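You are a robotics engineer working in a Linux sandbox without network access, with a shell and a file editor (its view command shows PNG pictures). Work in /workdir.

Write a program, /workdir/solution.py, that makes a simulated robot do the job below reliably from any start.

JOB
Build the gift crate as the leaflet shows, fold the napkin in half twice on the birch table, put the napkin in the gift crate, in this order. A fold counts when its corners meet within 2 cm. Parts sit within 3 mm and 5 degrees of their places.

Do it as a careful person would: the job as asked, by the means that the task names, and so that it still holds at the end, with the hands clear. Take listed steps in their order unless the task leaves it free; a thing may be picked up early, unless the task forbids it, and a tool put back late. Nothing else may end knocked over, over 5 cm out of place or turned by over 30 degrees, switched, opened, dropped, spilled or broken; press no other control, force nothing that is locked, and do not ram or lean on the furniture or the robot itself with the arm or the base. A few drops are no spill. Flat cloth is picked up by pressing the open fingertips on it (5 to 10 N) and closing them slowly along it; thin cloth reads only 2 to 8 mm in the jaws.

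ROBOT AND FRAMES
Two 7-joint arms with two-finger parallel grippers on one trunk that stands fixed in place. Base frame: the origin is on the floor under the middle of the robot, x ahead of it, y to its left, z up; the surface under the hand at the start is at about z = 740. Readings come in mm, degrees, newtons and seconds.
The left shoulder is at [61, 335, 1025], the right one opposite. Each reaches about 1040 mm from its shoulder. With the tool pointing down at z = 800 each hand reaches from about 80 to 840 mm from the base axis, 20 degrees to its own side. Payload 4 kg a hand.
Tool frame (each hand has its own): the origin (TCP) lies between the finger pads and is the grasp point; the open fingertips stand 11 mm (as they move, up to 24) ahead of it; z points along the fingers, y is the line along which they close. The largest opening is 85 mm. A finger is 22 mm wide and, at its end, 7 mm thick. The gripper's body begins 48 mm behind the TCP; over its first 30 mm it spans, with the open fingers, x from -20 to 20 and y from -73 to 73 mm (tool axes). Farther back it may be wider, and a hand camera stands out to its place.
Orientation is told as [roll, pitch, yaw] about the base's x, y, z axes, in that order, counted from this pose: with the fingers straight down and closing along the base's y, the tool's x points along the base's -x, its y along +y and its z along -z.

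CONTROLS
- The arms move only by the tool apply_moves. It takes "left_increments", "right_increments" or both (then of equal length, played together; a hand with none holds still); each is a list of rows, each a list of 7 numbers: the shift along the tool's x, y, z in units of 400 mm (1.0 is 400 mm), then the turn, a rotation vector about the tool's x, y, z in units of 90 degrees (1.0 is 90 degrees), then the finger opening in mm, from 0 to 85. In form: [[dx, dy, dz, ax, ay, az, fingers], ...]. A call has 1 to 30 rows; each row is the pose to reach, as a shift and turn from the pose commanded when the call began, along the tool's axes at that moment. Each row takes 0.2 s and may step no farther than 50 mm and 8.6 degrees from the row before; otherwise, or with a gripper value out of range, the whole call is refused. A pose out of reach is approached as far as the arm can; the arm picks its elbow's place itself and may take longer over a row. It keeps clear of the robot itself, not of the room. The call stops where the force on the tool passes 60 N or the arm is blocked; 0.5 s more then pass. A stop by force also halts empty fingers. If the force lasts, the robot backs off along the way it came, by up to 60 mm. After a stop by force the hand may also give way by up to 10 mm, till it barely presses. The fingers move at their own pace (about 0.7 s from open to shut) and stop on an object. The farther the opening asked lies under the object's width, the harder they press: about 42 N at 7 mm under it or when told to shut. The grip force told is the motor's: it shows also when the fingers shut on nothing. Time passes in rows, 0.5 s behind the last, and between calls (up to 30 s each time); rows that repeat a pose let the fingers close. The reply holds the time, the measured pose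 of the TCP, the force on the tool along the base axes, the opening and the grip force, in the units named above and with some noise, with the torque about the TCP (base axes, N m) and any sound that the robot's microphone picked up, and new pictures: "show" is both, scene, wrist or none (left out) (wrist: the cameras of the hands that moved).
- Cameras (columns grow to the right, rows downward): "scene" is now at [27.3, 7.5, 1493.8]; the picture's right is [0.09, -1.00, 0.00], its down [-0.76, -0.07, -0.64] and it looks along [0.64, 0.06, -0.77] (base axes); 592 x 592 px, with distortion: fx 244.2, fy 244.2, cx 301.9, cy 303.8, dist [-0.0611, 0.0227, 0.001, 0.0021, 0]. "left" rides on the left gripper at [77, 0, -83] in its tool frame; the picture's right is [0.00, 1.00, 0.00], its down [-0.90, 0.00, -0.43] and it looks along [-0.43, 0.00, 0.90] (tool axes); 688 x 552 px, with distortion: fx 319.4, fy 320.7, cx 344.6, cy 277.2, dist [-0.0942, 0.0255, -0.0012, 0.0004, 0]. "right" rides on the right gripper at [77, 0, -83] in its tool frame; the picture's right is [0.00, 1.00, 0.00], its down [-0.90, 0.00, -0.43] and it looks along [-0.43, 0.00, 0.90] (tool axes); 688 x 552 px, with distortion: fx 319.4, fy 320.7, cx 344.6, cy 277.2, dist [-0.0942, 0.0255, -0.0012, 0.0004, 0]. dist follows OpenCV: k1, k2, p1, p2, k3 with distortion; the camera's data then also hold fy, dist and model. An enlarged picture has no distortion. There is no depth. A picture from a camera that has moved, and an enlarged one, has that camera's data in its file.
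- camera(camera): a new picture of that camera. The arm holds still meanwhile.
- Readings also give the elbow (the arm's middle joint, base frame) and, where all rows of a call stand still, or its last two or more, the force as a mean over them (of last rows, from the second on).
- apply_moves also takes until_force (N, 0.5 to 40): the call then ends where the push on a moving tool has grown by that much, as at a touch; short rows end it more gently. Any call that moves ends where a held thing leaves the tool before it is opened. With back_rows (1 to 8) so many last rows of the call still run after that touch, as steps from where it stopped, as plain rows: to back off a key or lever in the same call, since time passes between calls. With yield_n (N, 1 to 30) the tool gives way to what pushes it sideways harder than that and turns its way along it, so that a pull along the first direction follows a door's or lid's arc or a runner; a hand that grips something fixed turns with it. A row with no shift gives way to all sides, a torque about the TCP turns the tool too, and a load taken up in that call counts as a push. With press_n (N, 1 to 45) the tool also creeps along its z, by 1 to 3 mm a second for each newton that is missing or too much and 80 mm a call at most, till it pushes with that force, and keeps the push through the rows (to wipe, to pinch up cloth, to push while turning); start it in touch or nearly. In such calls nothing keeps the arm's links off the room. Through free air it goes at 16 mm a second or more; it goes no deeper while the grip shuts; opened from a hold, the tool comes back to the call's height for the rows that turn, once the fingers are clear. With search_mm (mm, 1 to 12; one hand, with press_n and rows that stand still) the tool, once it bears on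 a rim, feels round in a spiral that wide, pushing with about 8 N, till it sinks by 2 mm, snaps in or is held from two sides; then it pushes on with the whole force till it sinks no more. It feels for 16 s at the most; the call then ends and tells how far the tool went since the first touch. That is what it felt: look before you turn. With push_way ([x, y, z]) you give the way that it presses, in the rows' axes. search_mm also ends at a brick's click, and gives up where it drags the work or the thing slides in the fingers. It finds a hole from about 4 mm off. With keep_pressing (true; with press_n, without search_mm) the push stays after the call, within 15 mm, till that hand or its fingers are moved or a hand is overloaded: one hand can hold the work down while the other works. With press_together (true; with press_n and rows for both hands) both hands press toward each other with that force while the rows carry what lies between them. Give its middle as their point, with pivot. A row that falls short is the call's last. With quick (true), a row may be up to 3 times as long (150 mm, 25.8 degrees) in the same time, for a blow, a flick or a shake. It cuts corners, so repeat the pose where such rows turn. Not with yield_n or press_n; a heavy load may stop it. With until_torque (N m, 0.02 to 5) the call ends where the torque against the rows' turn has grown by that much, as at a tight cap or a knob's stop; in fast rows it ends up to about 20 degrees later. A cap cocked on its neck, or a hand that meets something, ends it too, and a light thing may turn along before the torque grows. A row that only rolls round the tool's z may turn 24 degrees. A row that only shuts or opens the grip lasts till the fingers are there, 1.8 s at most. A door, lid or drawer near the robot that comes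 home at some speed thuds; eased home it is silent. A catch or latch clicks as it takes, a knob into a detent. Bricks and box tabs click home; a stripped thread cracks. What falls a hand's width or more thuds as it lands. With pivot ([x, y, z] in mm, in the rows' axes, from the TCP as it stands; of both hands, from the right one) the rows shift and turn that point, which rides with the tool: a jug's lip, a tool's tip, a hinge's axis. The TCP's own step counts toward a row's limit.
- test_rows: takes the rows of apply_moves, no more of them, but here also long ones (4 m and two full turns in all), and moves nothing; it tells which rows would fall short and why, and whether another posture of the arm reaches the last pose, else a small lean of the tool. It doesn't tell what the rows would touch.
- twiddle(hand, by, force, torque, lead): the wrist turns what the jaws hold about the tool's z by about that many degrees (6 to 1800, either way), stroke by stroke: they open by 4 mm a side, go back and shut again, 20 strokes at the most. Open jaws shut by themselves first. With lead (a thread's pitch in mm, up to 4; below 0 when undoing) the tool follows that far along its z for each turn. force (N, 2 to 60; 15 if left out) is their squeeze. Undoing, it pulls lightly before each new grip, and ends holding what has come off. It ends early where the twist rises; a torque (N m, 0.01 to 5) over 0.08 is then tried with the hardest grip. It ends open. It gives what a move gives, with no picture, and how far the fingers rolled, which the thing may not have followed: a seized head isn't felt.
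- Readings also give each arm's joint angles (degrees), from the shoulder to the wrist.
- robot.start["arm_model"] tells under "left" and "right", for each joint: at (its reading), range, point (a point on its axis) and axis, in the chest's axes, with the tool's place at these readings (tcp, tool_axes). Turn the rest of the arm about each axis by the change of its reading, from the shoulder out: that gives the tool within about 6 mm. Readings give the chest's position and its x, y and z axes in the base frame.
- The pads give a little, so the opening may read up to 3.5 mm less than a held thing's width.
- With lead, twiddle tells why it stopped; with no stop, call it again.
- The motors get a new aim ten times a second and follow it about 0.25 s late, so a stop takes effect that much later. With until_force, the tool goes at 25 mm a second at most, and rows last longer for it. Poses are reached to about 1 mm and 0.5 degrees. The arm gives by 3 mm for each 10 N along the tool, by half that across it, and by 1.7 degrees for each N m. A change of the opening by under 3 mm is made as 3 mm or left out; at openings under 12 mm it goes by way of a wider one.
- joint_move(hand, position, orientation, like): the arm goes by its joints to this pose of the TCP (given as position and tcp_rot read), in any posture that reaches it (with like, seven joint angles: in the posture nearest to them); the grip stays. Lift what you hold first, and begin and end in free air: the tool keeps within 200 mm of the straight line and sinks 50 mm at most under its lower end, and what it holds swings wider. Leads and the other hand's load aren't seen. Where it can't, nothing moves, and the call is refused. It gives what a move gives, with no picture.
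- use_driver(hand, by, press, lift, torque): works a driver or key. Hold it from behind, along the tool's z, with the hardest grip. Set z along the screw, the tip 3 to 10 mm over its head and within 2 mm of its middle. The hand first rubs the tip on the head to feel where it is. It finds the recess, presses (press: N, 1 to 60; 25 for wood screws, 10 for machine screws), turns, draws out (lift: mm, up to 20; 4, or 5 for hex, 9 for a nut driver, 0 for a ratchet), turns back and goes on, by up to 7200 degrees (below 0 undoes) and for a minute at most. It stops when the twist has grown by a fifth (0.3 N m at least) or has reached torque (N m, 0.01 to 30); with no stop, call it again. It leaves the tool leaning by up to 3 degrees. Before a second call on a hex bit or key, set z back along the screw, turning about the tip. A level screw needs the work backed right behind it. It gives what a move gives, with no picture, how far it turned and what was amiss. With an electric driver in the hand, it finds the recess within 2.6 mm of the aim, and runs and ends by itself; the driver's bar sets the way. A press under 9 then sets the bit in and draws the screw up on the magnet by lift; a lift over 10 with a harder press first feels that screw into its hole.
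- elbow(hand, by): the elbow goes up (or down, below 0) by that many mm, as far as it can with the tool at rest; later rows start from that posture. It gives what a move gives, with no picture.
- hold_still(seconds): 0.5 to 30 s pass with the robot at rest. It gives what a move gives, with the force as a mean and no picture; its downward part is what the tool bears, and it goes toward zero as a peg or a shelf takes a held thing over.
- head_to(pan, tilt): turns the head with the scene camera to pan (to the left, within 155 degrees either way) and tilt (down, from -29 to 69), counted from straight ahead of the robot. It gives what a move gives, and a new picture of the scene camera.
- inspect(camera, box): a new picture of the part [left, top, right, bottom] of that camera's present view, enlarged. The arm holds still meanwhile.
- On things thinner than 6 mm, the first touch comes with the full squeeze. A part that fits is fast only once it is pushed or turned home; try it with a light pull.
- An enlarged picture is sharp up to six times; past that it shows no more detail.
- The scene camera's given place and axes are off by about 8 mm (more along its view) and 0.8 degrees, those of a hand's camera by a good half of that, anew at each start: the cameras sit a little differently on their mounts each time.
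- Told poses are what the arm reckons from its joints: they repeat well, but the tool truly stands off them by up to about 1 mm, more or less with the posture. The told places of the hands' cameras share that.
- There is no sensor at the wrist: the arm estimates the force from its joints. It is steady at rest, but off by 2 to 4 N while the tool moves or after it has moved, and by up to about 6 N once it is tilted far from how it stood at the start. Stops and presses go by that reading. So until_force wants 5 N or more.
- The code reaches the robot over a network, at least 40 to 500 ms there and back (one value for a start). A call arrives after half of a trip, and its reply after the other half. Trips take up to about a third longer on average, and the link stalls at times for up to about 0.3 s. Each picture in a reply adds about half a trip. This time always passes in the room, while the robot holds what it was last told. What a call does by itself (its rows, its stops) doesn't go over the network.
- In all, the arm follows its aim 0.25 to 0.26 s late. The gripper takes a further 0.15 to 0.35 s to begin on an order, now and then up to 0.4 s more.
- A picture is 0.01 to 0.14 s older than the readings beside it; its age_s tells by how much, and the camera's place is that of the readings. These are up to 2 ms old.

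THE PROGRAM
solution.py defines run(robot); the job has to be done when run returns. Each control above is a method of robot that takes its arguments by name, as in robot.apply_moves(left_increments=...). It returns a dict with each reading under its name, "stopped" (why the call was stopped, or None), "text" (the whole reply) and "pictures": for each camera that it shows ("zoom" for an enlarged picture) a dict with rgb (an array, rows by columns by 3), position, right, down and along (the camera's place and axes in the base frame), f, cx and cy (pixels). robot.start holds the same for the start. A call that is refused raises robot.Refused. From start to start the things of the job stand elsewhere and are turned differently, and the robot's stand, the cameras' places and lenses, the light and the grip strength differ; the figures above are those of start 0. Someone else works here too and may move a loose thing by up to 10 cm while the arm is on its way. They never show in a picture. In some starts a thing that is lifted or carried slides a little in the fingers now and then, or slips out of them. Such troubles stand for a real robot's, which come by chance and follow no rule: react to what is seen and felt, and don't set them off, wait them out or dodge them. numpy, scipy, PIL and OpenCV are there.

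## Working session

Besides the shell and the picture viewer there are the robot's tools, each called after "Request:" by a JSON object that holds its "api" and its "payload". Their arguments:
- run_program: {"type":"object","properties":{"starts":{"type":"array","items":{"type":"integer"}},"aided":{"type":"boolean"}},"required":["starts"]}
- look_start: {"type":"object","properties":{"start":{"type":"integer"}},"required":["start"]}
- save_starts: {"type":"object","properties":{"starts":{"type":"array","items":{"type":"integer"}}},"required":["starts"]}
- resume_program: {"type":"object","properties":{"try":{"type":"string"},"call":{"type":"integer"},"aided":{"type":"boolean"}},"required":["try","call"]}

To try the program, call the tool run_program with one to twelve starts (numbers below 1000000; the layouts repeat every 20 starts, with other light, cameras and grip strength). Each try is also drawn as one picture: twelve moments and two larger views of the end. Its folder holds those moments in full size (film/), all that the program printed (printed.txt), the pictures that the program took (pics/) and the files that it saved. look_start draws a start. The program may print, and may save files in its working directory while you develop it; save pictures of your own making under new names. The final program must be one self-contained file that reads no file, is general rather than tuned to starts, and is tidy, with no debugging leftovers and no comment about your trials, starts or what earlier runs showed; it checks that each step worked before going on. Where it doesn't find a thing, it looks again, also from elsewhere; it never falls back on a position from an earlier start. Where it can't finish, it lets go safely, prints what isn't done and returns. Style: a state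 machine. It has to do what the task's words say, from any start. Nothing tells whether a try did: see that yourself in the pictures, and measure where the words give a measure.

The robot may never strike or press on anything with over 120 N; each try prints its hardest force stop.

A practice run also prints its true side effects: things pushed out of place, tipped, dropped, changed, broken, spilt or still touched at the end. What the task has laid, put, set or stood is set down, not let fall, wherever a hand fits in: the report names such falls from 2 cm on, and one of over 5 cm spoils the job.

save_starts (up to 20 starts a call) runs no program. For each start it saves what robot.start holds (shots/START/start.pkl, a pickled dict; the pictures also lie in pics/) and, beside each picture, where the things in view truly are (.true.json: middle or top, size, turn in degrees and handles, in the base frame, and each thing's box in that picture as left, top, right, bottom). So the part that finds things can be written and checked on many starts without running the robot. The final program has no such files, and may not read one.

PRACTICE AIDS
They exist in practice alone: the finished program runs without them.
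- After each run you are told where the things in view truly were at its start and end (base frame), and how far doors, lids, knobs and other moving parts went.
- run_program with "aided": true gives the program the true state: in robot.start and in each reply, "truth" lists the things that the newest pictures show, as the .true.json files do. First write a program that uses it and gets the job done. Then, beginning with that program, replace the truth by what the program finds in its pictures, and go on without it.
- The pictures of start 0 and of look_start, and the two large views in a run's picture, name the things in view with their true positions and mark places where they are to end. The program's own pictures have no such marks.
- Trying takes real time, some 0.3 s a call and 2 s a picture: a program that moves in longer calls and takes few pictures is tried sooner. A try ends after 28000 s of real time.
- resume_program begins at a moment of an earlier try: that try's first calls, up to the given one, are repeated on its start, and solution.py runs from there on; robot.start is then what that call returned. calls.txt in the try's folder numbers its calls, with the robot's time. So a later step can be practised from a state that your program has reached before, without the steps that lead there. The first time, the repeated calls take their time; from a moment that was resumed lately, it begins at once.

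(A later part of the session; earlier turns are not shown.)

View /workdir/v/a.png

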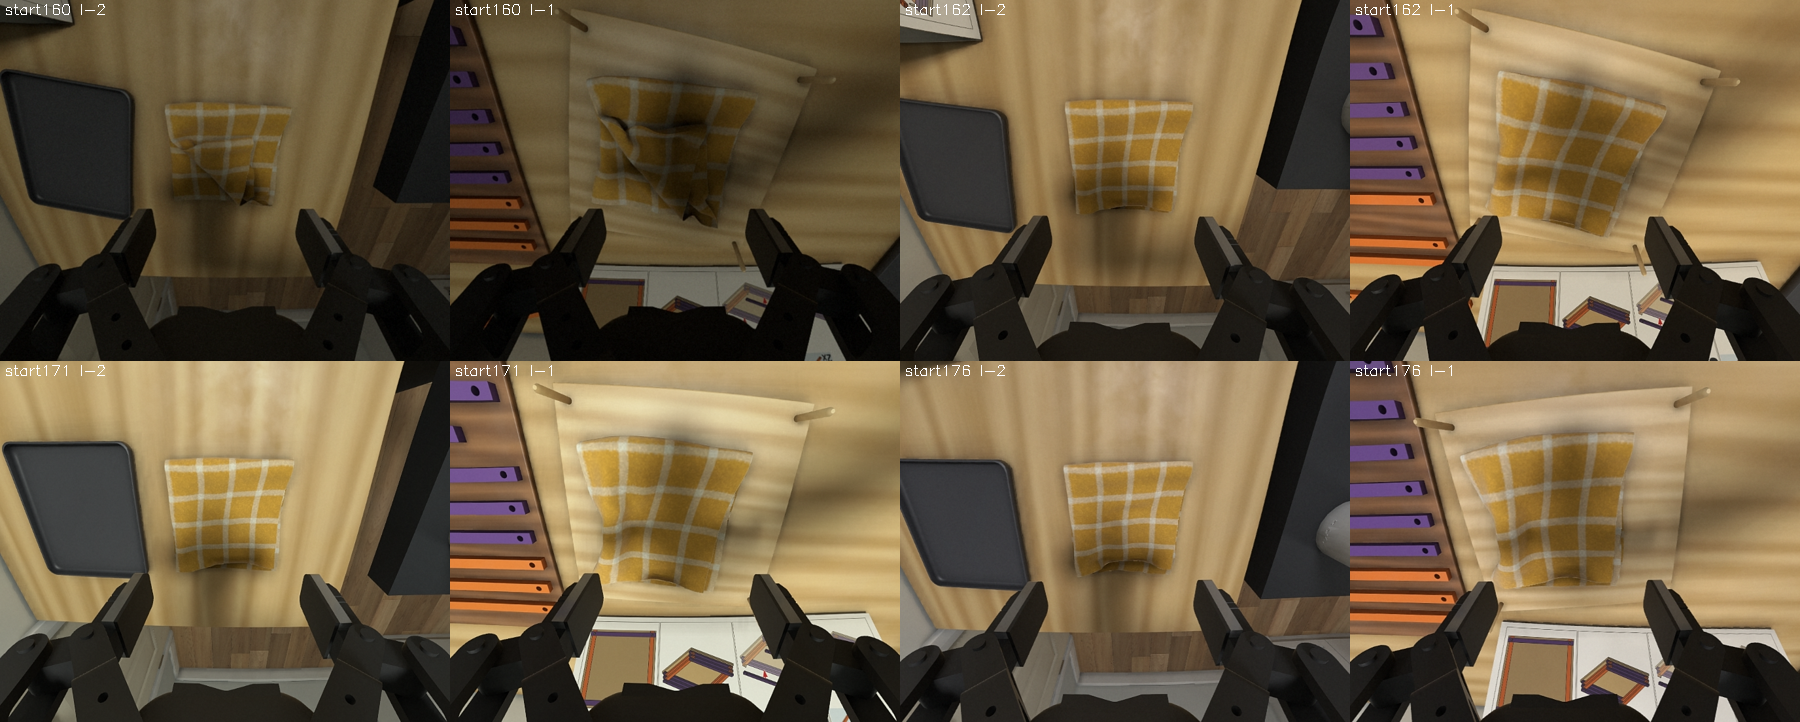

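```bash
cd /workdir; ls; wc -l src/*.py dev/lib5*.py; cat src/a_core.py
```

```text
dev
keep
pics
runs
shots
solution.py
src
start0
v
   358 src/a_core.py
   218 src/b_slats.py
   232 src/c_crate.py
   150 src/d_cloth.py
   332 src/f_build.py
   362 src/g_fold.py
   116 src/z_run.py
    19 dev/lib50.py
   274 dev/lib51.py
   101 dev/lib52.py
  2162 total
"""Builds the gift crate, folds the napkin twice on the table and lays it in the crate.

Lengths are in mm and angles in degrees, in the base frame unless said otherwise.
"""
import collections
import itertools

import cv2
import numpy as np
from scipy import ndimage, optimize, stats
from scipy.spatial.transform import Rotation

UP = np.array([0.0, 0.0, 1.0])
TOOL_DOWN = np.diag([-1.0, 1.0, -1.0])
USUAL_CAST = np.array([0.05, -0.1])     # the tints of white, until a camera's own are measured


class Trouble(Exception):
    """The job cannot be carried on."""


class Interrupted(Exception):
    """A move through free air was stopped: the hand met something or lost what it held."""


# ---------------------------------------------------------------- geometry

def unit(v):
    v = np.asarray(v, float)
    return v / np.linalg.norm(v, axis=-1, keepdims=True)


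def dist(a, b):
    return float(np.linalg.norm(np.asarray(a, float) - np.asarray(b, float)))


def heading(yaw):
    return np.array([np.cos(np.radians(yaw)), np.sin(np.radians(yaw)), 0.0])


def yaw_of(v):
    return float(np.degrees(np.arctan2(v[1], v[0])))


def nearest_turn(angle, to, period=360.0):
    """The angle, give or take whole periods, that lies nearest to another."""
    return to + (angle - to + period / 2) % period - period / 2


def at_height(p, z):
    return np.array([p[0], p[1], z], float)


def turn(axis, angle):
    return Rotation.from_rotvec(unit(axis) * angle, degrees=True).as_matrix()


def tool_axes(yaw, lean=0.0):
    """Fingers down and turned by yaw; a lean above 0 tips the hand toward its camera's side."""
    return turn(UP, yaw) @ turn([0, 1, 0], -lean) @ TOOL_DOWN


def fingertip_reach(opening):
    """How far the fingertips stand ahead of the TCP."""
    return float(np.interp(opening, [0, 14, 26, 40, 60, 85], [24.0, 24.4, 23.9, 22.4, 18.8, 11.0]))


# ---------------------------------------------------------------- pictures

class View:
    """A picture with its camera, set right by the mount's error (shift, rotation vector) and the colour cast."""

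    def __init__(self, picture, mount=np.zeros(6), cast=USUAL_CAST):
        self.picture, self.cast = picture, cast
        self.rgb = np.asarray(picture["rgb"])
        self.height, self.width = self.rgb.shape[:2]
        self.set_mount(mount)
        self.focal = np.array([picture["f"], picture.get("fy", picture["f"])], float)
        self.centre = np.array([picture["cx"], picture["cy"]], float) - 0.5
        self.distortion = np.array(picture.get("dist", np.zeros(5)), float)
        self.smooth = cv2.GaussianBlur(self.rgb.astype(np.float32), (0, 0), 0.8)

    def set_mount(self, mount):
        told = np.column_stack([self.picture[k] for k in ("right", "down", "along")])
        self.position = np.asarray(self.picture["position"], float) + told @ mount[:3]
        self.axes = told @ Rotation.from_rotvec(mount[3:], degrees=True).as_matrix()

    def _distort(self, x, y):
        k1, k2, p1, p2, k3 = self.distortion
        r2 = x * x + y * y
        gain = 1 + r2 * (k1 + r2 * (k2 + r2 * k3))
        return (x * gain + 2 * p1 * x * y + p2 * (r2 + 2 * x * x),
                y * gain + p1 * (r2 + 2 * y * y) + 2 * p2 * x * y)

    def project(self, points):
        local = (np.asarray(points, float) - self.position) @ self.axes
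        depth = np.maximum(local[..., 2], 1.0)
        x, y = self._distort(np.clip(local[..., 0] / depth, -9, 9), np.clip(local[..., 1] / depth, -9, 9))
        return np.stack([x, y], -1) * self.focal + self.centre

    def ray(self, pixels):
        seen = (np.asarray(pixels, float) - self.centre) / self.focal
        ideal = seen.copy()
        for _ in range(12):
            ideal += seen - np.stack(self._distort(ideal[..., 0], ideal[..., 1]), -1)
        return unit(np.concatenate([ideal, np.ones_like(ideal[..., :1])], -1) @ self.axes.T)

    def on_level(self, pixels, z):
        rays = self.ray(pixels)
        return self.position + rays * ((z - self.position[2]) / rays[..., 2:])

    def shows(self, points, margin=2):
        px = self.project(points)
        return ((px[..., 0] >= margin) & (px[..., 0] < self.width - margin)
                & (px[..., 1] >= margin) & (px[..., 1] < self.height - margin))

    def mm_per_pixel(self, point):
        return dist(point, self.position) / self.focal[0]

    def colours(self, points):
        return sample(self.smooth, self.project(points))

    def tints(self, points):
        """Red and blue against green, as log ratios: shade hardly changes them."""
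        colours = self.colours(points)
        red, green, blue = np.moveaxis(np.log(colours + 8.0), -1, 0)
        cut_off = 0.12 * ramp(colours[..., 0], 235, 252) * ramp(red - green, 0.1, 0.25)
        return red - green + cut_off - self.cast[0], blue - green - self.cast[1]

    def outline_fit(self, points, tangents, shifts, faint):
        """How well (up to 1) a model outline lies on the picture's edges, for each shift in pixels.

        faint is the relative step in colour per pixel that counts as half an edge.
        """
        pixels = self.project(points)
        along = unit(self.project(points + 0.1 * tangents) - pixels)
        at = pixels + shifts[..., None, :]
        level = np.linalg.norm(sample(self.smooth, at), axis=-1) + 20
        edge, clutter = (np.linalg.norm(sample(self.smooth, at + d / 2) - sample(self.smooth, at - d / 2), axis=-1)
                         for d in (along[:, ::-1] * [1, -1], along))
        return ((edge - clutter) / (edge + clutter + faint * level)).mean(-1)


def square_of_shifts(span, step):
    steps = np.arange(-span, span + step / 2, step)
    return np.stack(np.meshgrid(steps, steps, indexing="ij"), -1)


def sample(image, pixels):
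    shape = pixels.shape[:-1]
    flat = pixels.astype(np.float32).reshape(-1, 2)
    flat = np.pad(flat, ((0, -len(flat) % 1024), (0, 0))).reshape(-1, 1024, 2)
    found = cv2.remap(image, flat, None, cv2.INTER_LINEAR, borderMode=cv2.BORDER_REPLICATE)
    return found.reshape(-1, *image.shape[2:])[:int(np.prod(shape))].reshape(*shape, *image.shape[2:])


def ramp(values, zero, one):
    return np.clip((values - zero) / (one - zero), 0, 1)


class Grid:
    """A level raster in space: rows run along x, columns along y."""

    def __init__(self, low, high, z, step):
        self.low, self.z, self.step = np.array(low[:2], float), z, step
        x, y = np.meshgrid(np.arange(low[0], high[0], step), np.arange(low[1], high[1], step), indexing="ij")
        self.points = np.stack([x, y, np.full_like(x, z, dtype=float)], -1)
        self.shape = x.shape

    def point(self, cells):
        xy = self.low + np.asarray(cells, float) * self.step
        return np.concatenate([xy, np.full_like(xy[..., :1], self.z)], -1)

    def cell(self, points):
        return (np.asarray(points, float)[..., :2] - self.low) / self.step

    def read(self, image, points):
        return ndimage.map_coordinates(image, np.moveaxis(self.cell(points), -1, 0), order=1)


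def peak(scores):
    """Place of the highest score in a 2D array, between its cells."""
    best = np.array(np.unravel_index(np.argmax(scores), scores.shape))
    place = best.astype(float)
    for axis, step in enumerate(np.eye(2, dtype=int)):
        if 0 < best[axis] < scores.shape[axis] - 1:
            a, b, c = (scores[tuple(best + k * step)] for k in (-1, 0, 1))
            place[axis] += 0.5 * (a - c) / min(a - 2 * b + c, -1e-9)
    return place


# ---------------------------------------------------------------- arms

class Hand:
    """One arm with its gripper and camera. A pose is a pair: the TCP's position and the tool's axes."""

    def __init__(self, robot, side):
        self.robot, self.side = robot, side
        self.sign = 1 if side == "left" else -1
        self.shoulder = np.array(robot.start["arm_model"][side]["point"][1]) + robot.start["chest position"]
        self.mount, self.cast = np.zeros(6), USUAL_CAST
        self.note(robot.start)
        self.opening = min(self.width, 85.0)

    def note(self, reply):
        self.position = np.array(reply[self.side + "_position"], float)
        self.axes = Rotation.from_euler("xyz", reply[self.side + "_tcp_rot"], degrees=True).as_matrix() @ TOOL_DOWN
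        self.width = reply[self.side + "_grip_width"]
        self.joints = reply[self.side + "_joint angles"]
        self.stopped = reply["stopped"]
        self.reply = reply

    @property
    def pose(self):
        return self.position, self.axes

    @property
    def tip(self):
        return self.position + self.axes[:, 2] * fingertip_reach(self.opening)

    def wrist_yaw(self, axes):
        """Yaw, counted within the range that this arm's wrist turns through."""
        return nearest_turn(yaw_of(axes[:, 1]) - 90, 140 * self.sign)

    def reaches(self, position, axes):
        wrist = position - 309.5 * axes[:, 2]
        bend = self.sign * (self.wrist_yaw(axes) - yaw_of(wrist - self.shoulder))
        return 256 < dist(wrist, self.shoulder) < 720 and 5 < bend < 325

    def within_reach(self, point, axes, ahead=24.0):
        """The pose with this point so far ahead of the TCP, leaning and turned as far as the arm needs it."""
        bend = self.sign * (self.wrist_yaw(axes) - yaw_of(point - self.shoulder))
        axes = turn(UP, self.sign * (np.clip(bend, 8, 322) - bend)) @ axes
        hinge = np.cross(UP, self.shoulder - point)
        for lean in sorted(np.arange(-55, 56), key=abs):
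            leaning = turn(hinge, lean) @ axes
            if 265 < dist(point - (309.5 + ahead) * leaning[:, 2], self.shoulder) < 712:
                return point - ahead * leaning[:, 2], leaning
        raise Trouble("the napkin is out of reach")

    def over_shoulder_zone(self, position, axes):
        """The pose, raised if the arm cannot fold so far."""
        wrist = position - 309.5 * axes[:, 2] - self.shoulder
        if np.linalg.norm(wrist) < 255:
            position = position + UP * (np.sqrt(255 ** 2 - wrist[0] ** 2 - wrist[1] ** 2) - wrist[2])
        return position, axes

    def way(self, start, end):
        """The straight way between two poses, as a function of its share, and the angle turned on it."""
        spin = self.wrist_yaw(end[1]) - self.wrist_yaw(start[1])
        rest = Rotation.from_matrix(start[1].T @ turn(UP, -spin) @ end[1]).as_rotvec(degrees=True)

        def pose_at(share):
            return (start[0] + (end[0] - start[0]) * share,
                    turn(UP, spin * share) @ start[1] @ Rotation.from_rotvec(rest * share, degrees=True).as_matrix())

        return pose_at, abs(spin) + np.linalg.norm(rest)

    def path(self, stops, step=40.0, swing=8.0):
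        """Poses along straight ways from here through the stops; the wrist turns as its range allows."""
        poses = [self.pose]
        for stop in stops:
            pose_at, angle = self.way(poses[-1], stop)
            count = int(np.ceil(max(dist(stop[0], poses[-1][0]) / step, angle / swing) - 1e-3))
            poses += [pose_at(share) for share in np.linspace(0, 1, count + 1)[1:]]
        return poses[1:] or poses

    def row(self, pose):
        shift = self.axes.T @ (pose[0] - self.position) / 400
        spin = Rotation.from_matrix(self.axes.T @ pose[1]).as_rotvec(degrees=True) / 90
        return [float(v) for v in (*shift, *spin, self.opening)]

    def command(self, poses, **options):
        self.note(self.robot.apply_moves(**{self.side + "_increments": [self.row(pose) for pose in poses]}, **options))

    def go(self, *stops, opening=None, step=40.0):
        """Through free air by way of the stops."""
        if opening is not None:
            self.opening = opening
        poses = [self.over_shoulder_zone(*pose) for pose in self.path(stops, step)]
        while poses:
            chunk, poses = poses[:14], poses[14:]
            self.command(self.path(chunk, 49.0, 8.5)[:30])
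            if self.stopped:
                raise Interrupted(self.stopped)
            if dist(self.position, chunk[-1][0]) > 12 or dist(self.axes, chunk[-1][1]) > 0.15:
                raise Interrupted("the arm fell short")

    def feel(self, position, axes, force=6.0, step=2.5):
        """Slowly toward a pose, until the hand meets something. Tells whether it did."""
        self.command(self.path([(position, axes)], max(step, dist(position, self.position) / 30)), until_force=force)
        return bool(self.stopped)

    def settle(self, position, axes):
        """Small corrections until the pose is met closely."""
        for _ in range(4):
            off = np.degrees(Rotation.from_matrix(self.axes.T @ axes).magnitude())
            if dist(self.position[:2], position[:2]) + 1.8 * off < 0.7 and abs(self.position[2] - position[2]) < 1.5:
                break
            self.go((position, axes))

    def rise(self, z, step=40.0):
        if self.position[2] < z - 3:
            self.go((at_height(self.position, z), self.axes), step=step)

    def grip(self, opening):
        self.opening = opening
        self.command([self.pose] * 3)

    def take_posture(self, position, yaw):
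        """Goes to a pose with the elbow up and out, and the wrist's range centred as planned."""
        bearing = yaw_of(position - self.shoulder) * self.sign
        like = [-bearing - 20, 25, -30, 95, 15, 62, float(np.clip(165 + bearing - self.sign * yaw, -170, 170))]
        self.note(self.robot.joint_move(hand=self.side, position=[float(v) for v in position],
                                        orientation=[0.0, 0.0, float(nearest_turn(yaw, 0))], like=like))

    def look(self):
        return View(_seen(self.robot.camera(camera=self.side))["pictures"][self.side], self.mount, self.cast)

    def look_closer(self, view, points, margin):
        """An enlarged picture round the points, with a margin in pixels."""
        pixels, size = view.project(points), np.array([view.width, view.height], float)
        low, high = pixels.min(0) - margin, pixels.max(0) + margin
        half = size / 2 * np.clip(((high - low) / size).max(), 1 / 6, 1)
        middle = np.clip((low + high) / 2, half, size - half)
        box = [int(round(v)) for v in (*(middle - half), *(middle + half))]
        return View(self.robot.inspect(camera=self.side, box=box)["pictures"]["zoom"], self.mount, self.cast)


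def command_all(poses, **options):
    """Plays the poses of one or both hands, given by hand, in one call."""
    robot = next(iter(poses)).robot
    reply = robot.apply_moves(**{hand.side + "_increments": [hand.row(pose) for pose in own]
                                 for hand, own in poses.items()}, **options)
    for hand in poses:
        hand.note(reply)
    return reply["stopped"]


def go_together(hands, stops, step):
    """Moves the hands in step; each stop holds a pose for each of them."""
    stops = list(stops)
    while stops:
        poses, last = {hand: [] for hand in hands}, [hand.pose for hand in hands]
        while stops:
            ways = [hand.way(start, end) for hand, start, end in zip(hands, last, stops[0])]
            count = int(np.ceil(max(max(dist(start[0], end[0]) / step, angle / 7, 0.1)
                                    for start, end, (_, angle) in zip(last, stops[0], ways))))
            shares = np.linspace(0, 1, count + 1)[1:31 - len(poses[hands[0]])]
            for hand, (pose_at, _) in zip(hands, ways):
                poses[hand] += [pose_at(share) for share in shares]
            if len(shares) < count:
                break
            last = stops.pop(0)
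        if command_all(poses):
            raise Interrupted(hands[0].stopped)
        if any(dist(hand.position, poses[hand][-1][0]) > 12 for hand in hands):
            raise Interrupted("an arm fell short")
```

```bash
cd /workdir; cat src/g_fold.py
```

```text
# ---------------------------------------------------------------- folding the napkin

LEAST_PINCH = 1.2       # the jaws read at least this much with cloth between them
SPREAD_SIDE = 284.0     # the square to whose corners the fingertips draw the napkin

# Ways for both hands to pinch cloth, closing across the line between them: the opening, the press,
# and each hand's turn from that line and its lean, which keep the wrists and the cameras apart.
Pinch = collections.namedtuple("Pinch", "opening press turns leans")
ONE_LAYER = Pinch(33.0, 7, (0, -180), (0, 0))
TWO_LAYERS = Pinch(60.0, 9, (180, 0), (2, 6))
FOUR_LAYERS = Pinch(54.0, 7, (180, -180), (14, -8))


def gap_between(first, second):
    """The least room between two hands at these poses."""
    a, b = (position + HAND_BALLS[:, :3] @ axes.T for position, axes in (first, second))
    return float((np.linalg.norm(a[:, None] - b, axis=-1) - HAND_BALLS[:, 3] - HAND_BALLS[:, 3:]).min())


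class Carry:
    """Both hands with cloth between their fingertips.

    A stop is their middle, then the yaw of the line from the right one to the left, and their span.
    """

    def __init__(self, left, right):
        self.hands = (left, right)
        self.stop = np.hstack([(left.tip + right.tip) / 2, yaw_of(left.tip - right.tip), dist(left.tip[:2], right.tip[:2])])
        self.own_axes = [turn(UP, -self.yaw) @ hand.axes for hand in self.hands]

    @property
    def middle(self):
        return self.stop[:3]

    @property
    def yaw(self):
        return self.stop[3]

    @property
    def span(self):
        return self.stop[4]

    def poses(self, stop):
        yaw, span = stop[3:]
        return [hand.within_reach(stop[:3] + heading(yaw) * hand.sign * span / 2, turn(UP, yaw) @ axes)
                for hand, axes in zip(self.hands, self.own_axes)]

    def go(self, *stops, step=12.0):
        """Through the stops; what a stop leaves out stays as it was."""
        poses = []
        for middle, *rest in stops:
            stop = np.array([*middle, *rest, *self.stop[3 + len(rest):]])
            count = int(max(dist(stop[:3], self.middle) / 45, abs(stop[3] - self.yaw) / 10)) + 1
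            poses += [self.poses(between) for between in np.linspace(self.stop, stop, count + 1)[1:]]
            self.stop = stop
        go_together(self.hands, poses, step)
        dbg('carried', self.stop.round(), [h.width for h in self.hands], tc(self.hands[0].robot) if self.stop[2] > 800 else '')
        if min(hand.width for hand in self.hands) < LEAST_PINCH / 2:
            raise Interrupted("the napkin has left the fingers")


class Folder:
    """The states that fold the napkin and lay it in the crate. Each returns the state that follows."""

    def __init__(self, work):
        self.work, self.left, self.right = work, work.left, work.right
        self.hands = (self.left, self.right)
        self.near_edge = self.left_edge = None      # the table's
        self.lane = self.fold_lane = None           # the y at which the napkin is spread, and laid once folded
        self.tray = self.bundle = self.carry = None

    # -- seeing

    def over_table(self, x, y, height):
        return np.array([x, y, self.work.table_z + height])

    def from_edge(self, ahead, y, height):
        return self.over_table(self.near_edge + ahead, y, height)

    def travel(self, hand, pose, opening=None):
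        self.work.travel(hand, pose, self.work.table_z + CARRY_HEIGHT, opening)

    def park_right(self):
        self.travel(self.right, (self.over_table(400, self.work.crate.middle[1] - 60, 280), tool_axes(-90)), 60)

    def look_at(self, point, yaw, distance):
        self.travel(self.left, self.left.within_reach(point, tool_axes(yaw), distance), 85)
        return self.left.look()

    def cloth_in(self, view, height=2.0):
        work = self.work
        grid = Grid((self.near_edge - 30, work.crate.middle[1]), (self.near_edge + 600, self.left_edge + 30),
                    work.table_z + height, 1.0)
        return Cloth(view, grid, ~work.crate.covers(grid.points) & (work.stand.gap_to(grid.points) > 0))

    def survey(self, point, distance, height=2.0):
        """The napkin as the left hand sees it from above a place."""
        self.park_right()
        cloth = self.cloth_in(self.look_at(point - [0, 30, 0], 90, distance), height)
        dbg('survey', round(cloth.area), cloth.count, cloth.fields.shape[:2], cloth.middle.round(), round(cloth.yaw), round(cloth.size(cloth.ahead)), round(cloth.size(cloth.aside)), tl())
        return cloth

    # -- handling

    def on_table(self, hand, point, yaw, lean, opening):
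        """The pose with the open fingertips on the table; the hand leans otherwise than asked if the arm needs it."""
        for change in sorted(range(-30, 31, 2), key=abs):
            axes = tool_axes(yaw, lean + change)
            pose = (at_height(point, self.work.table_z) - axes[:, 2] * fingertip_reach(opening), axes)
            if hand.reaches(*pose):
                return pose
        raise Trouble("the napkin is out of reach")

    def hover(self, poses, opening):
        """Brings the hands over their poses, each from its own side."""
        room = max(0.0, 300 - (poses[0][0][1] - poses[1][0][1])) / 2
        dbg('hands gap', gap_between(*poses))
        for hand, (position, axes) in zip(self.hands, poses):
            beside = at_height(position, self.work.table_z + CARRY_HEIGHT) + [0, hand.sign * room, 0]
            self.travel(hand, hand.within_reach(beside, axes, 0), opening)
        go_together(self.hands, [[raised(pose, 60) for pose in poses]], 25)

    def touch_down(self, poses, height):
        go_together(self.hands, [[raised(pose, height) for pose in poses]], 20)
        for hand, pose in zip(self.hands, poses):
            hand.settle(*raised(pose, height))
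            hand.feel(*raised(pose, -8), 5)

    def pinch(self, cloth, points, kind, still=np.zeros(3)):
        """Presses the open fingertips on the cloth and shuts them along it in stages. Tells whether both hold it.

        The fingers on the side that still points to stay where they are.
        """
        yaw = yaw_of(points[0] - points[1])
        dbg('pinch at', np.round(points, 1)[:, :2].tolist())
        poses = [self.on_table(hand, point, yaw + own, lean, kind.opening)
                 for hand, point, own, lean in zip(self.hands, points, kind.turns, kind.leans)]
        self.hover(poses, kind.opening)
        if not cloth.still_shows_in(self.left.look()):
            self.withdraw()
            return False
        self.touch_down(poses, 14)
        widths = [kind.opening]
        for stage in (0.6, 0.27):
            widths += [*np.linspace(widths[-1], max(kind.opening * stage, 12), 6)[1:]]
            widths += widths[-1:] * 3
        rows = {hand.side + "_increments": [] for hand in self.hands}
        for hand, width in itertools.product(self.hands, widths + [12.0] + [0.0] * 5):
            hand.opening = width
            pose = (hand.position + still * (kind.opening - max(width, 5)) / 2, hand.axes)
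            rows[hand.side + "_increments"].append(hand.row(pose))
        reply = self.work.robot.apply_moves(**rows, press_n=kind.press)
        for hand in self.hands:
            hand.note(reply)
        dbg('pinch', [h.width for h in self.hands], tc(self.work.robot))
        self.carry = Carry(*self.hands)
        if min(hand.width for hand in self.hands) < LEAST_PINCH:
            self.let_go()
            return False
        return True

    def withdraw(self):
        """Both hands up, then apart."""
        up = [hand.tip + UP * max(0.0, self.work.table_z + 95 - hand.tip[2]) for hand in self.hands]
        room = np.array([0, max(0.0, 260 - (up[0][1] - up[1][1])) / 2, 0])
        go_together(self.hands, [[hand.within_reach(tip + room * hand.sign * share, hand.axes)
                                  for hand, tip in zip(self.hands, up)] for share in (0, 1)], 20)

    def let_go(self):
        for hand in self.hands:
            hand.opening = 36.0
        command_all({hand: [hand.pose] * 3 for hand in self.hands})
        self.withdraw()

    def draw_apart(self, starts, ends):
        """Presses the shut fingertips on two points of the cloth and slides them to others."""
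        axes = [tool_axes(150), tool_axes(-90)]
        starts, ends = ([hand.within_reach(at_height(point, self.work.table_z), own)
                         for hand, point, own in zip(self.hands, points, axes)] for points in (starts, ends))
        if gap_between(*starts) < 0:
            raise Trouble("the corners lie too close together")
        self.hover(starts, 0)
        self.touch_down(starts, 28)
        ways = [hand.way(start, end) for hand, start, end in zip(self.hands, starts, ends)]
        count = int(max(max(dist(start[0], end[0]) / 12, angle / 5)
                        for start, end, (_, angle) in zip(starts, ends, ways))) + 1
        for shares in np.array_split(np.linspace(0, 1, count + 1)[1:], count // 26 + 1):
            if command_all({hand: [raised(pose_at(share), hand.tip[2] - self.work.table_z) for share in shares]
                            for hand, (pose_at, _) in zip(self.hands, ways)}, press_n=5):
                raise Interrupted(self.left.stopped)
        dbg('dragged', [h.tip.round() for h in self.hands])
        self.withdraw()

    def spread_corners(self):
        """The corners of the square to which the napkin is drawn, clear of the tray: two near, two far."""
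        far = np.array([self.from_edge(318, self.lane + hand.sign * SPREAD_SIDE / 2, 0) for hand in self.hands])
        while self.tray.gap_to(np.linspace(*far, 30)).min() < 24:
            far[:, 0] -= 1
        return far - [SPREAD_SIDE, 0, 0], far

    # -- states: out of the tray

    def get_to_know(self):
        """Sets the left camera right by the crate's pegs, and finds the table's edges."""
        work, left = self.work, self.left
        mark(work.robot, 'built')
        self.travel(self.right, (self.over_table(400, work.crate.middle[1] - 330, 320), tool_axes(-90)), 60)
        left.take_posture(self.over_table(430, 300, 320), 90)
        views = [self.look_at(work.crate.middle + UP * PEG_HEIGHT, yaw, distance)
                 for yaw, distance in ((0, 140), (20, 330), (90, 230), (180, 130), (225, 310))]
        mount, fit = calibrate_on_pegs(views, work.crate)
        dbg('mount L', mount, fit)
        left.mount = mount
        inside = self.over_table(420, work.crate.middle[1] + 370, 0)
        view = self.look_at(inside, 90, 360)
        view.cast = left.cast = colour_cast(view, work.stand)
        dbg('cast', left.cast)
        self.near_edge = inside[0] - table_edge(view, inside, heading(180), 245)
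        inside = self.from_edge(170, inside[1] + 200, 0)
        self.left_edge = inside[1] + table_edge(view, inside, heading(90), 230)
        crate_end = work.crate.pegs()[:, 1].max() + 20
        self.lane = max(crate_end + 215, min(self.left_edge - 285, 335))
        self.fold_lane = max(crate_end + 185, 230)
        dbg('edges', self.near_edge, self.left_edge, self.lane)
        self.bundle = self.cloth_in(view, 25).middle
        return self.draw_out

    def draw_out(self):
        """Takes the bundle by a crest of its near edge and draws it out of the tray, toward the robot."""
        left = self.left
        view = self.look_at(at_height(self.bundle, self.work.table_z + TRAY_HEIGHT), 180, 200)
        cloth = self.cloth_in(view, 22)
        self.tray, fit = find_tray(view, at_height(cloth.middle, self.work.table_z + TRAY_HEIGHT), 25)
        ahead, aside = heading(self.tray.yaw), heading(self.tray.yaw + 90)
        dbg('tray', self.tray.middle, self.tray.yaw, fit, 'cloth', (cloth.middle - self.tray.middle) @ turn(UP, self.tray.yaw), cloth.yaw - self.tray.yaw, cloth.area)
        crest = self.tray.middle - ahead * 68 + aside * 14
        axes = tool_axes(self.tray.yaw + 180)
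        pose = left.within_reach(at_height(crest, self.work.table_z + 20), axes)
        self.travel(left, raised(pose, 70), 50)
        left.go(pose, step=12)
        left.opening = 0.0
        left.note(self.work.robot.apply_moves(left_increments=[[0.0] * 6 + [float(w)] for w in (42, 34, 26, 18, 0, 0, 0)]))
        dbg('snatch', left.width)
        tips = [self.over_table(*crest[:2], 45), self.over_table(*(crest - ahead * 70)[:2], 35),
                self.from_edge(40, self.lane, 25), self.from_edge(40, self.lane, 5)]
        left.go(*(left.within_reach(tip, axes) for tip in tips), step=15)
        left.grip(40)
        left.go(left.within_reach(left.tip + UP * 90, axes), step=18)
        return self.spread_near

    def spread_near(self):
        """Draws the two near corners apart; where room is short, they go over the table's edge."""
        cloth = self.survey(self.from_edge(180, self.lane + 30, 0), 330)
        ends = self.spread_corners()[0]
        overhang = max(0.0, self.near_edge + 22 - ends[0, 0])
        self.draw_apart([cloth.farthest(yaw, 15, cloth.farthest(yaw, 15)[0] + overhang) for yaw in (115, 235)],
                        ends + [overhang, 0, 0])
        return self.spread_far

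    def spread_far(self):
        """Draws the two far corners apart and away, which also rolls out what is tucked under at the near ones."""
        cloth = self.survey(self.from_edge(180, self.lane + 30, 0), 330)
        self.draw_apart([cloth.farthest(yaw, 15) for yaw in (45, -45)], self.spread_corners()[1])
        return self.pinch_middle

    # -- states: the folds

    def pinch_middle(self):
        """Pinches the open napkin at both ends of its middle line."""
        cloth = self.survey(self.from_edge(170, self.lane, 0), 300)
        mark(self.work.robot, 'flat')
        rows, columns = cloth.fields.shape[:2]
        hangs_over = cloth.border(cloth.middle, -cloth.ahead)[0] < self.near_edge + 12
        if columns != 8 or not 8 - hangs_over <= rows <= 8 or cloth.count < 46:
            return self.spread_near
        on_stripe = cloth.fields[-5:-3].mean(0)
        on_stripe = on_stripe[np.isfinite(on_stripe[:, 0])]
        if len(on_stripe) < 6:
            return self.spread_near
        to_hem = -cloth.ahead if hangs_over else cloth.to_hem(cloth.ahead)
        hem_beside, points = cloth.to_hem(cloth.aside), []
        for rough, outward in ((on_stripe[-1], cloth.aside), (on_stripe[0], -cloth.aside)):
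            middle = cloth.stripe(cloth.border(rough, outward) - outward * FIELD / 2, cloth.ahead) + to_hem * STRIPE / 2
            points.append(cloth.border(middle, outward) - outward * (17 - STRIPE * (hem_beside @ outward > 0)))
        return self.lay_half if self.pinch(cloth, points, ONE_LAYER) else self.pinch_middle

    def lay_half(self):
        """Lifts the napkin, so that it hangs in halves, and draws it over the table's edge onto the top."""
        carry = self.carry
        carry.go((carry.middle + UP * 20, carry.yaw, min(290, carry.span + 15)), (carry.middle + UP * 185,))
        carry.go((self.from_edge(-15, self.fold_lane, 185), 90), step=18)
        carry.go(*((self.from_edge(ahead, self.fold_lane, height),)
                   for ahead, height in ((-15, 60), (25, 25), (120, 14), (262, 6))))
        self.let_go()
        dbg('FOLDED 1')
        return self.pinch_half

    def pinch_half(self):
        """Pinches both layers of the half on its middle line, at the crease and at the hems."""
        cloth = self.survey(self.from_edge(190, self.fold_lane, 0), 260, 3)
        ahead, aside = cloth.ahead, cloth.aside
        if cloth.fields.shape[1] != 8 or cloth.count < 27:
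            raise Trouble("the half is untidy")
        rough = cloth.border(np.nanmean(cloth.fields[:, 3:5].mean(1), 0), ahead)
        shift = cloth.to_hem(aside) * STRIPE / 2
        at_crease, at_hem = (cloth.stripe(rough - ahead * back, aside) + shift for back in (18, HALF_SIDE - 30))
        at_crease = cloth.border(at_crease, ahead) - ahead * 11
        upper_hem = cloth.stripe(at_hem - ahead * 19 + aside * 15, ahead, 10) - aside * 15 - ahead * STRIPE / 2
        dbg('half', 'crease', at_crease + ahead * 11, 'upper', upper_hem, 'lower', cloth.border(at_hem, -ahead))
        mark(self.work.robot, 'half')
        return self.lay_quarter if self.pinch(cloth, [at_crease, upper_hem], TWO_LAYERS) else self.pinch_half

    def lay_quarter(self):
        """Lifts the half, so that it hangs in quarters, and sweeps it to the left while lowering it."""
        carry = self.carry
        carry.go((carry.middle + UP * 20, carry.yaw, carry.span + 2), (carry.middle + UP * 170,))
        carry.go(*((self.over_table(carry.middle[0], self.fold_lane + aside, height),) for aside, height
                   in ((-120, 170), (-115, 150), (-95, 120), (-65, 90), (-10, 35), (40, 20), (65, 6))))
        self.let_go()
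        dbg('FOLDED 2')
        return self.pinch_quarter

    # -- states: into the crate

    def pinch_quarter(self):
        """Shoves the last crease against the fingers that stand on the quarter, which pinches up all layers."""
        cloth = self.survey(self.carry.middle - [0, 75, 0], 200, 5)
        ahead, aside = cloth.ahead, cloth.aside
        inside = cloth.middle + aside * 50
        points = [cloth.border(cloth.border(inside, way) - way * inset, aside) + aside * (FOUR_LAYERS.opening / 2 - 42)
                  for way, inset in ((ahead, 18), (-ahead, 25))]
        mark(self.work.robot, 'quarter')
        return self.lay_in_crate if self.pinch(cloth, points, FOUR_LAYERS, -aside) else self.pinch_quarter

    def lay_in_crate(self):
        """Draws the hanging quarter over the crate's near wall and sets it down on the floor."""
        carry, crate = self.carry, self.work.crate
        yaw = nearest_turn(crate.yaw, 0, 90)

        def stop(ahead, height):
            return crate.middle + heading(yaw) * ahead + UP * height, yaw + 90

        inward = heading(carry.yaw - 90)
        carry.go((carry.middle + inward * 15 + UP * 50,), (carry.middle + inward * 80 + UP * 170,))
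        carry.go((at_height(carry.middle, crate.middle[2] + 205), 45), stop(-135, 205), step=18)
        carry.go(stop(-135, 130), stop(-96, 80), stop(0, 55), stop(38, 36), stop(50, 8))
        self.let_go()
        dbg('IN', tc(self.work.robot), crate.middle)
        return self.check_crate

    def check_crate(self):
        self.park_right()
        self.look_at(self.work.crate.middle, 0, 200)
        dbg('END', tl())
        return None

    def recover(self):
        dbg(st(self.left)); dbg(st(self.right))
        for h in self.hands: dbg('int',[l for l in h.reply['text'].split('\n') if 'row' in l]); h.look()
        raise Trouble("stopped")
```

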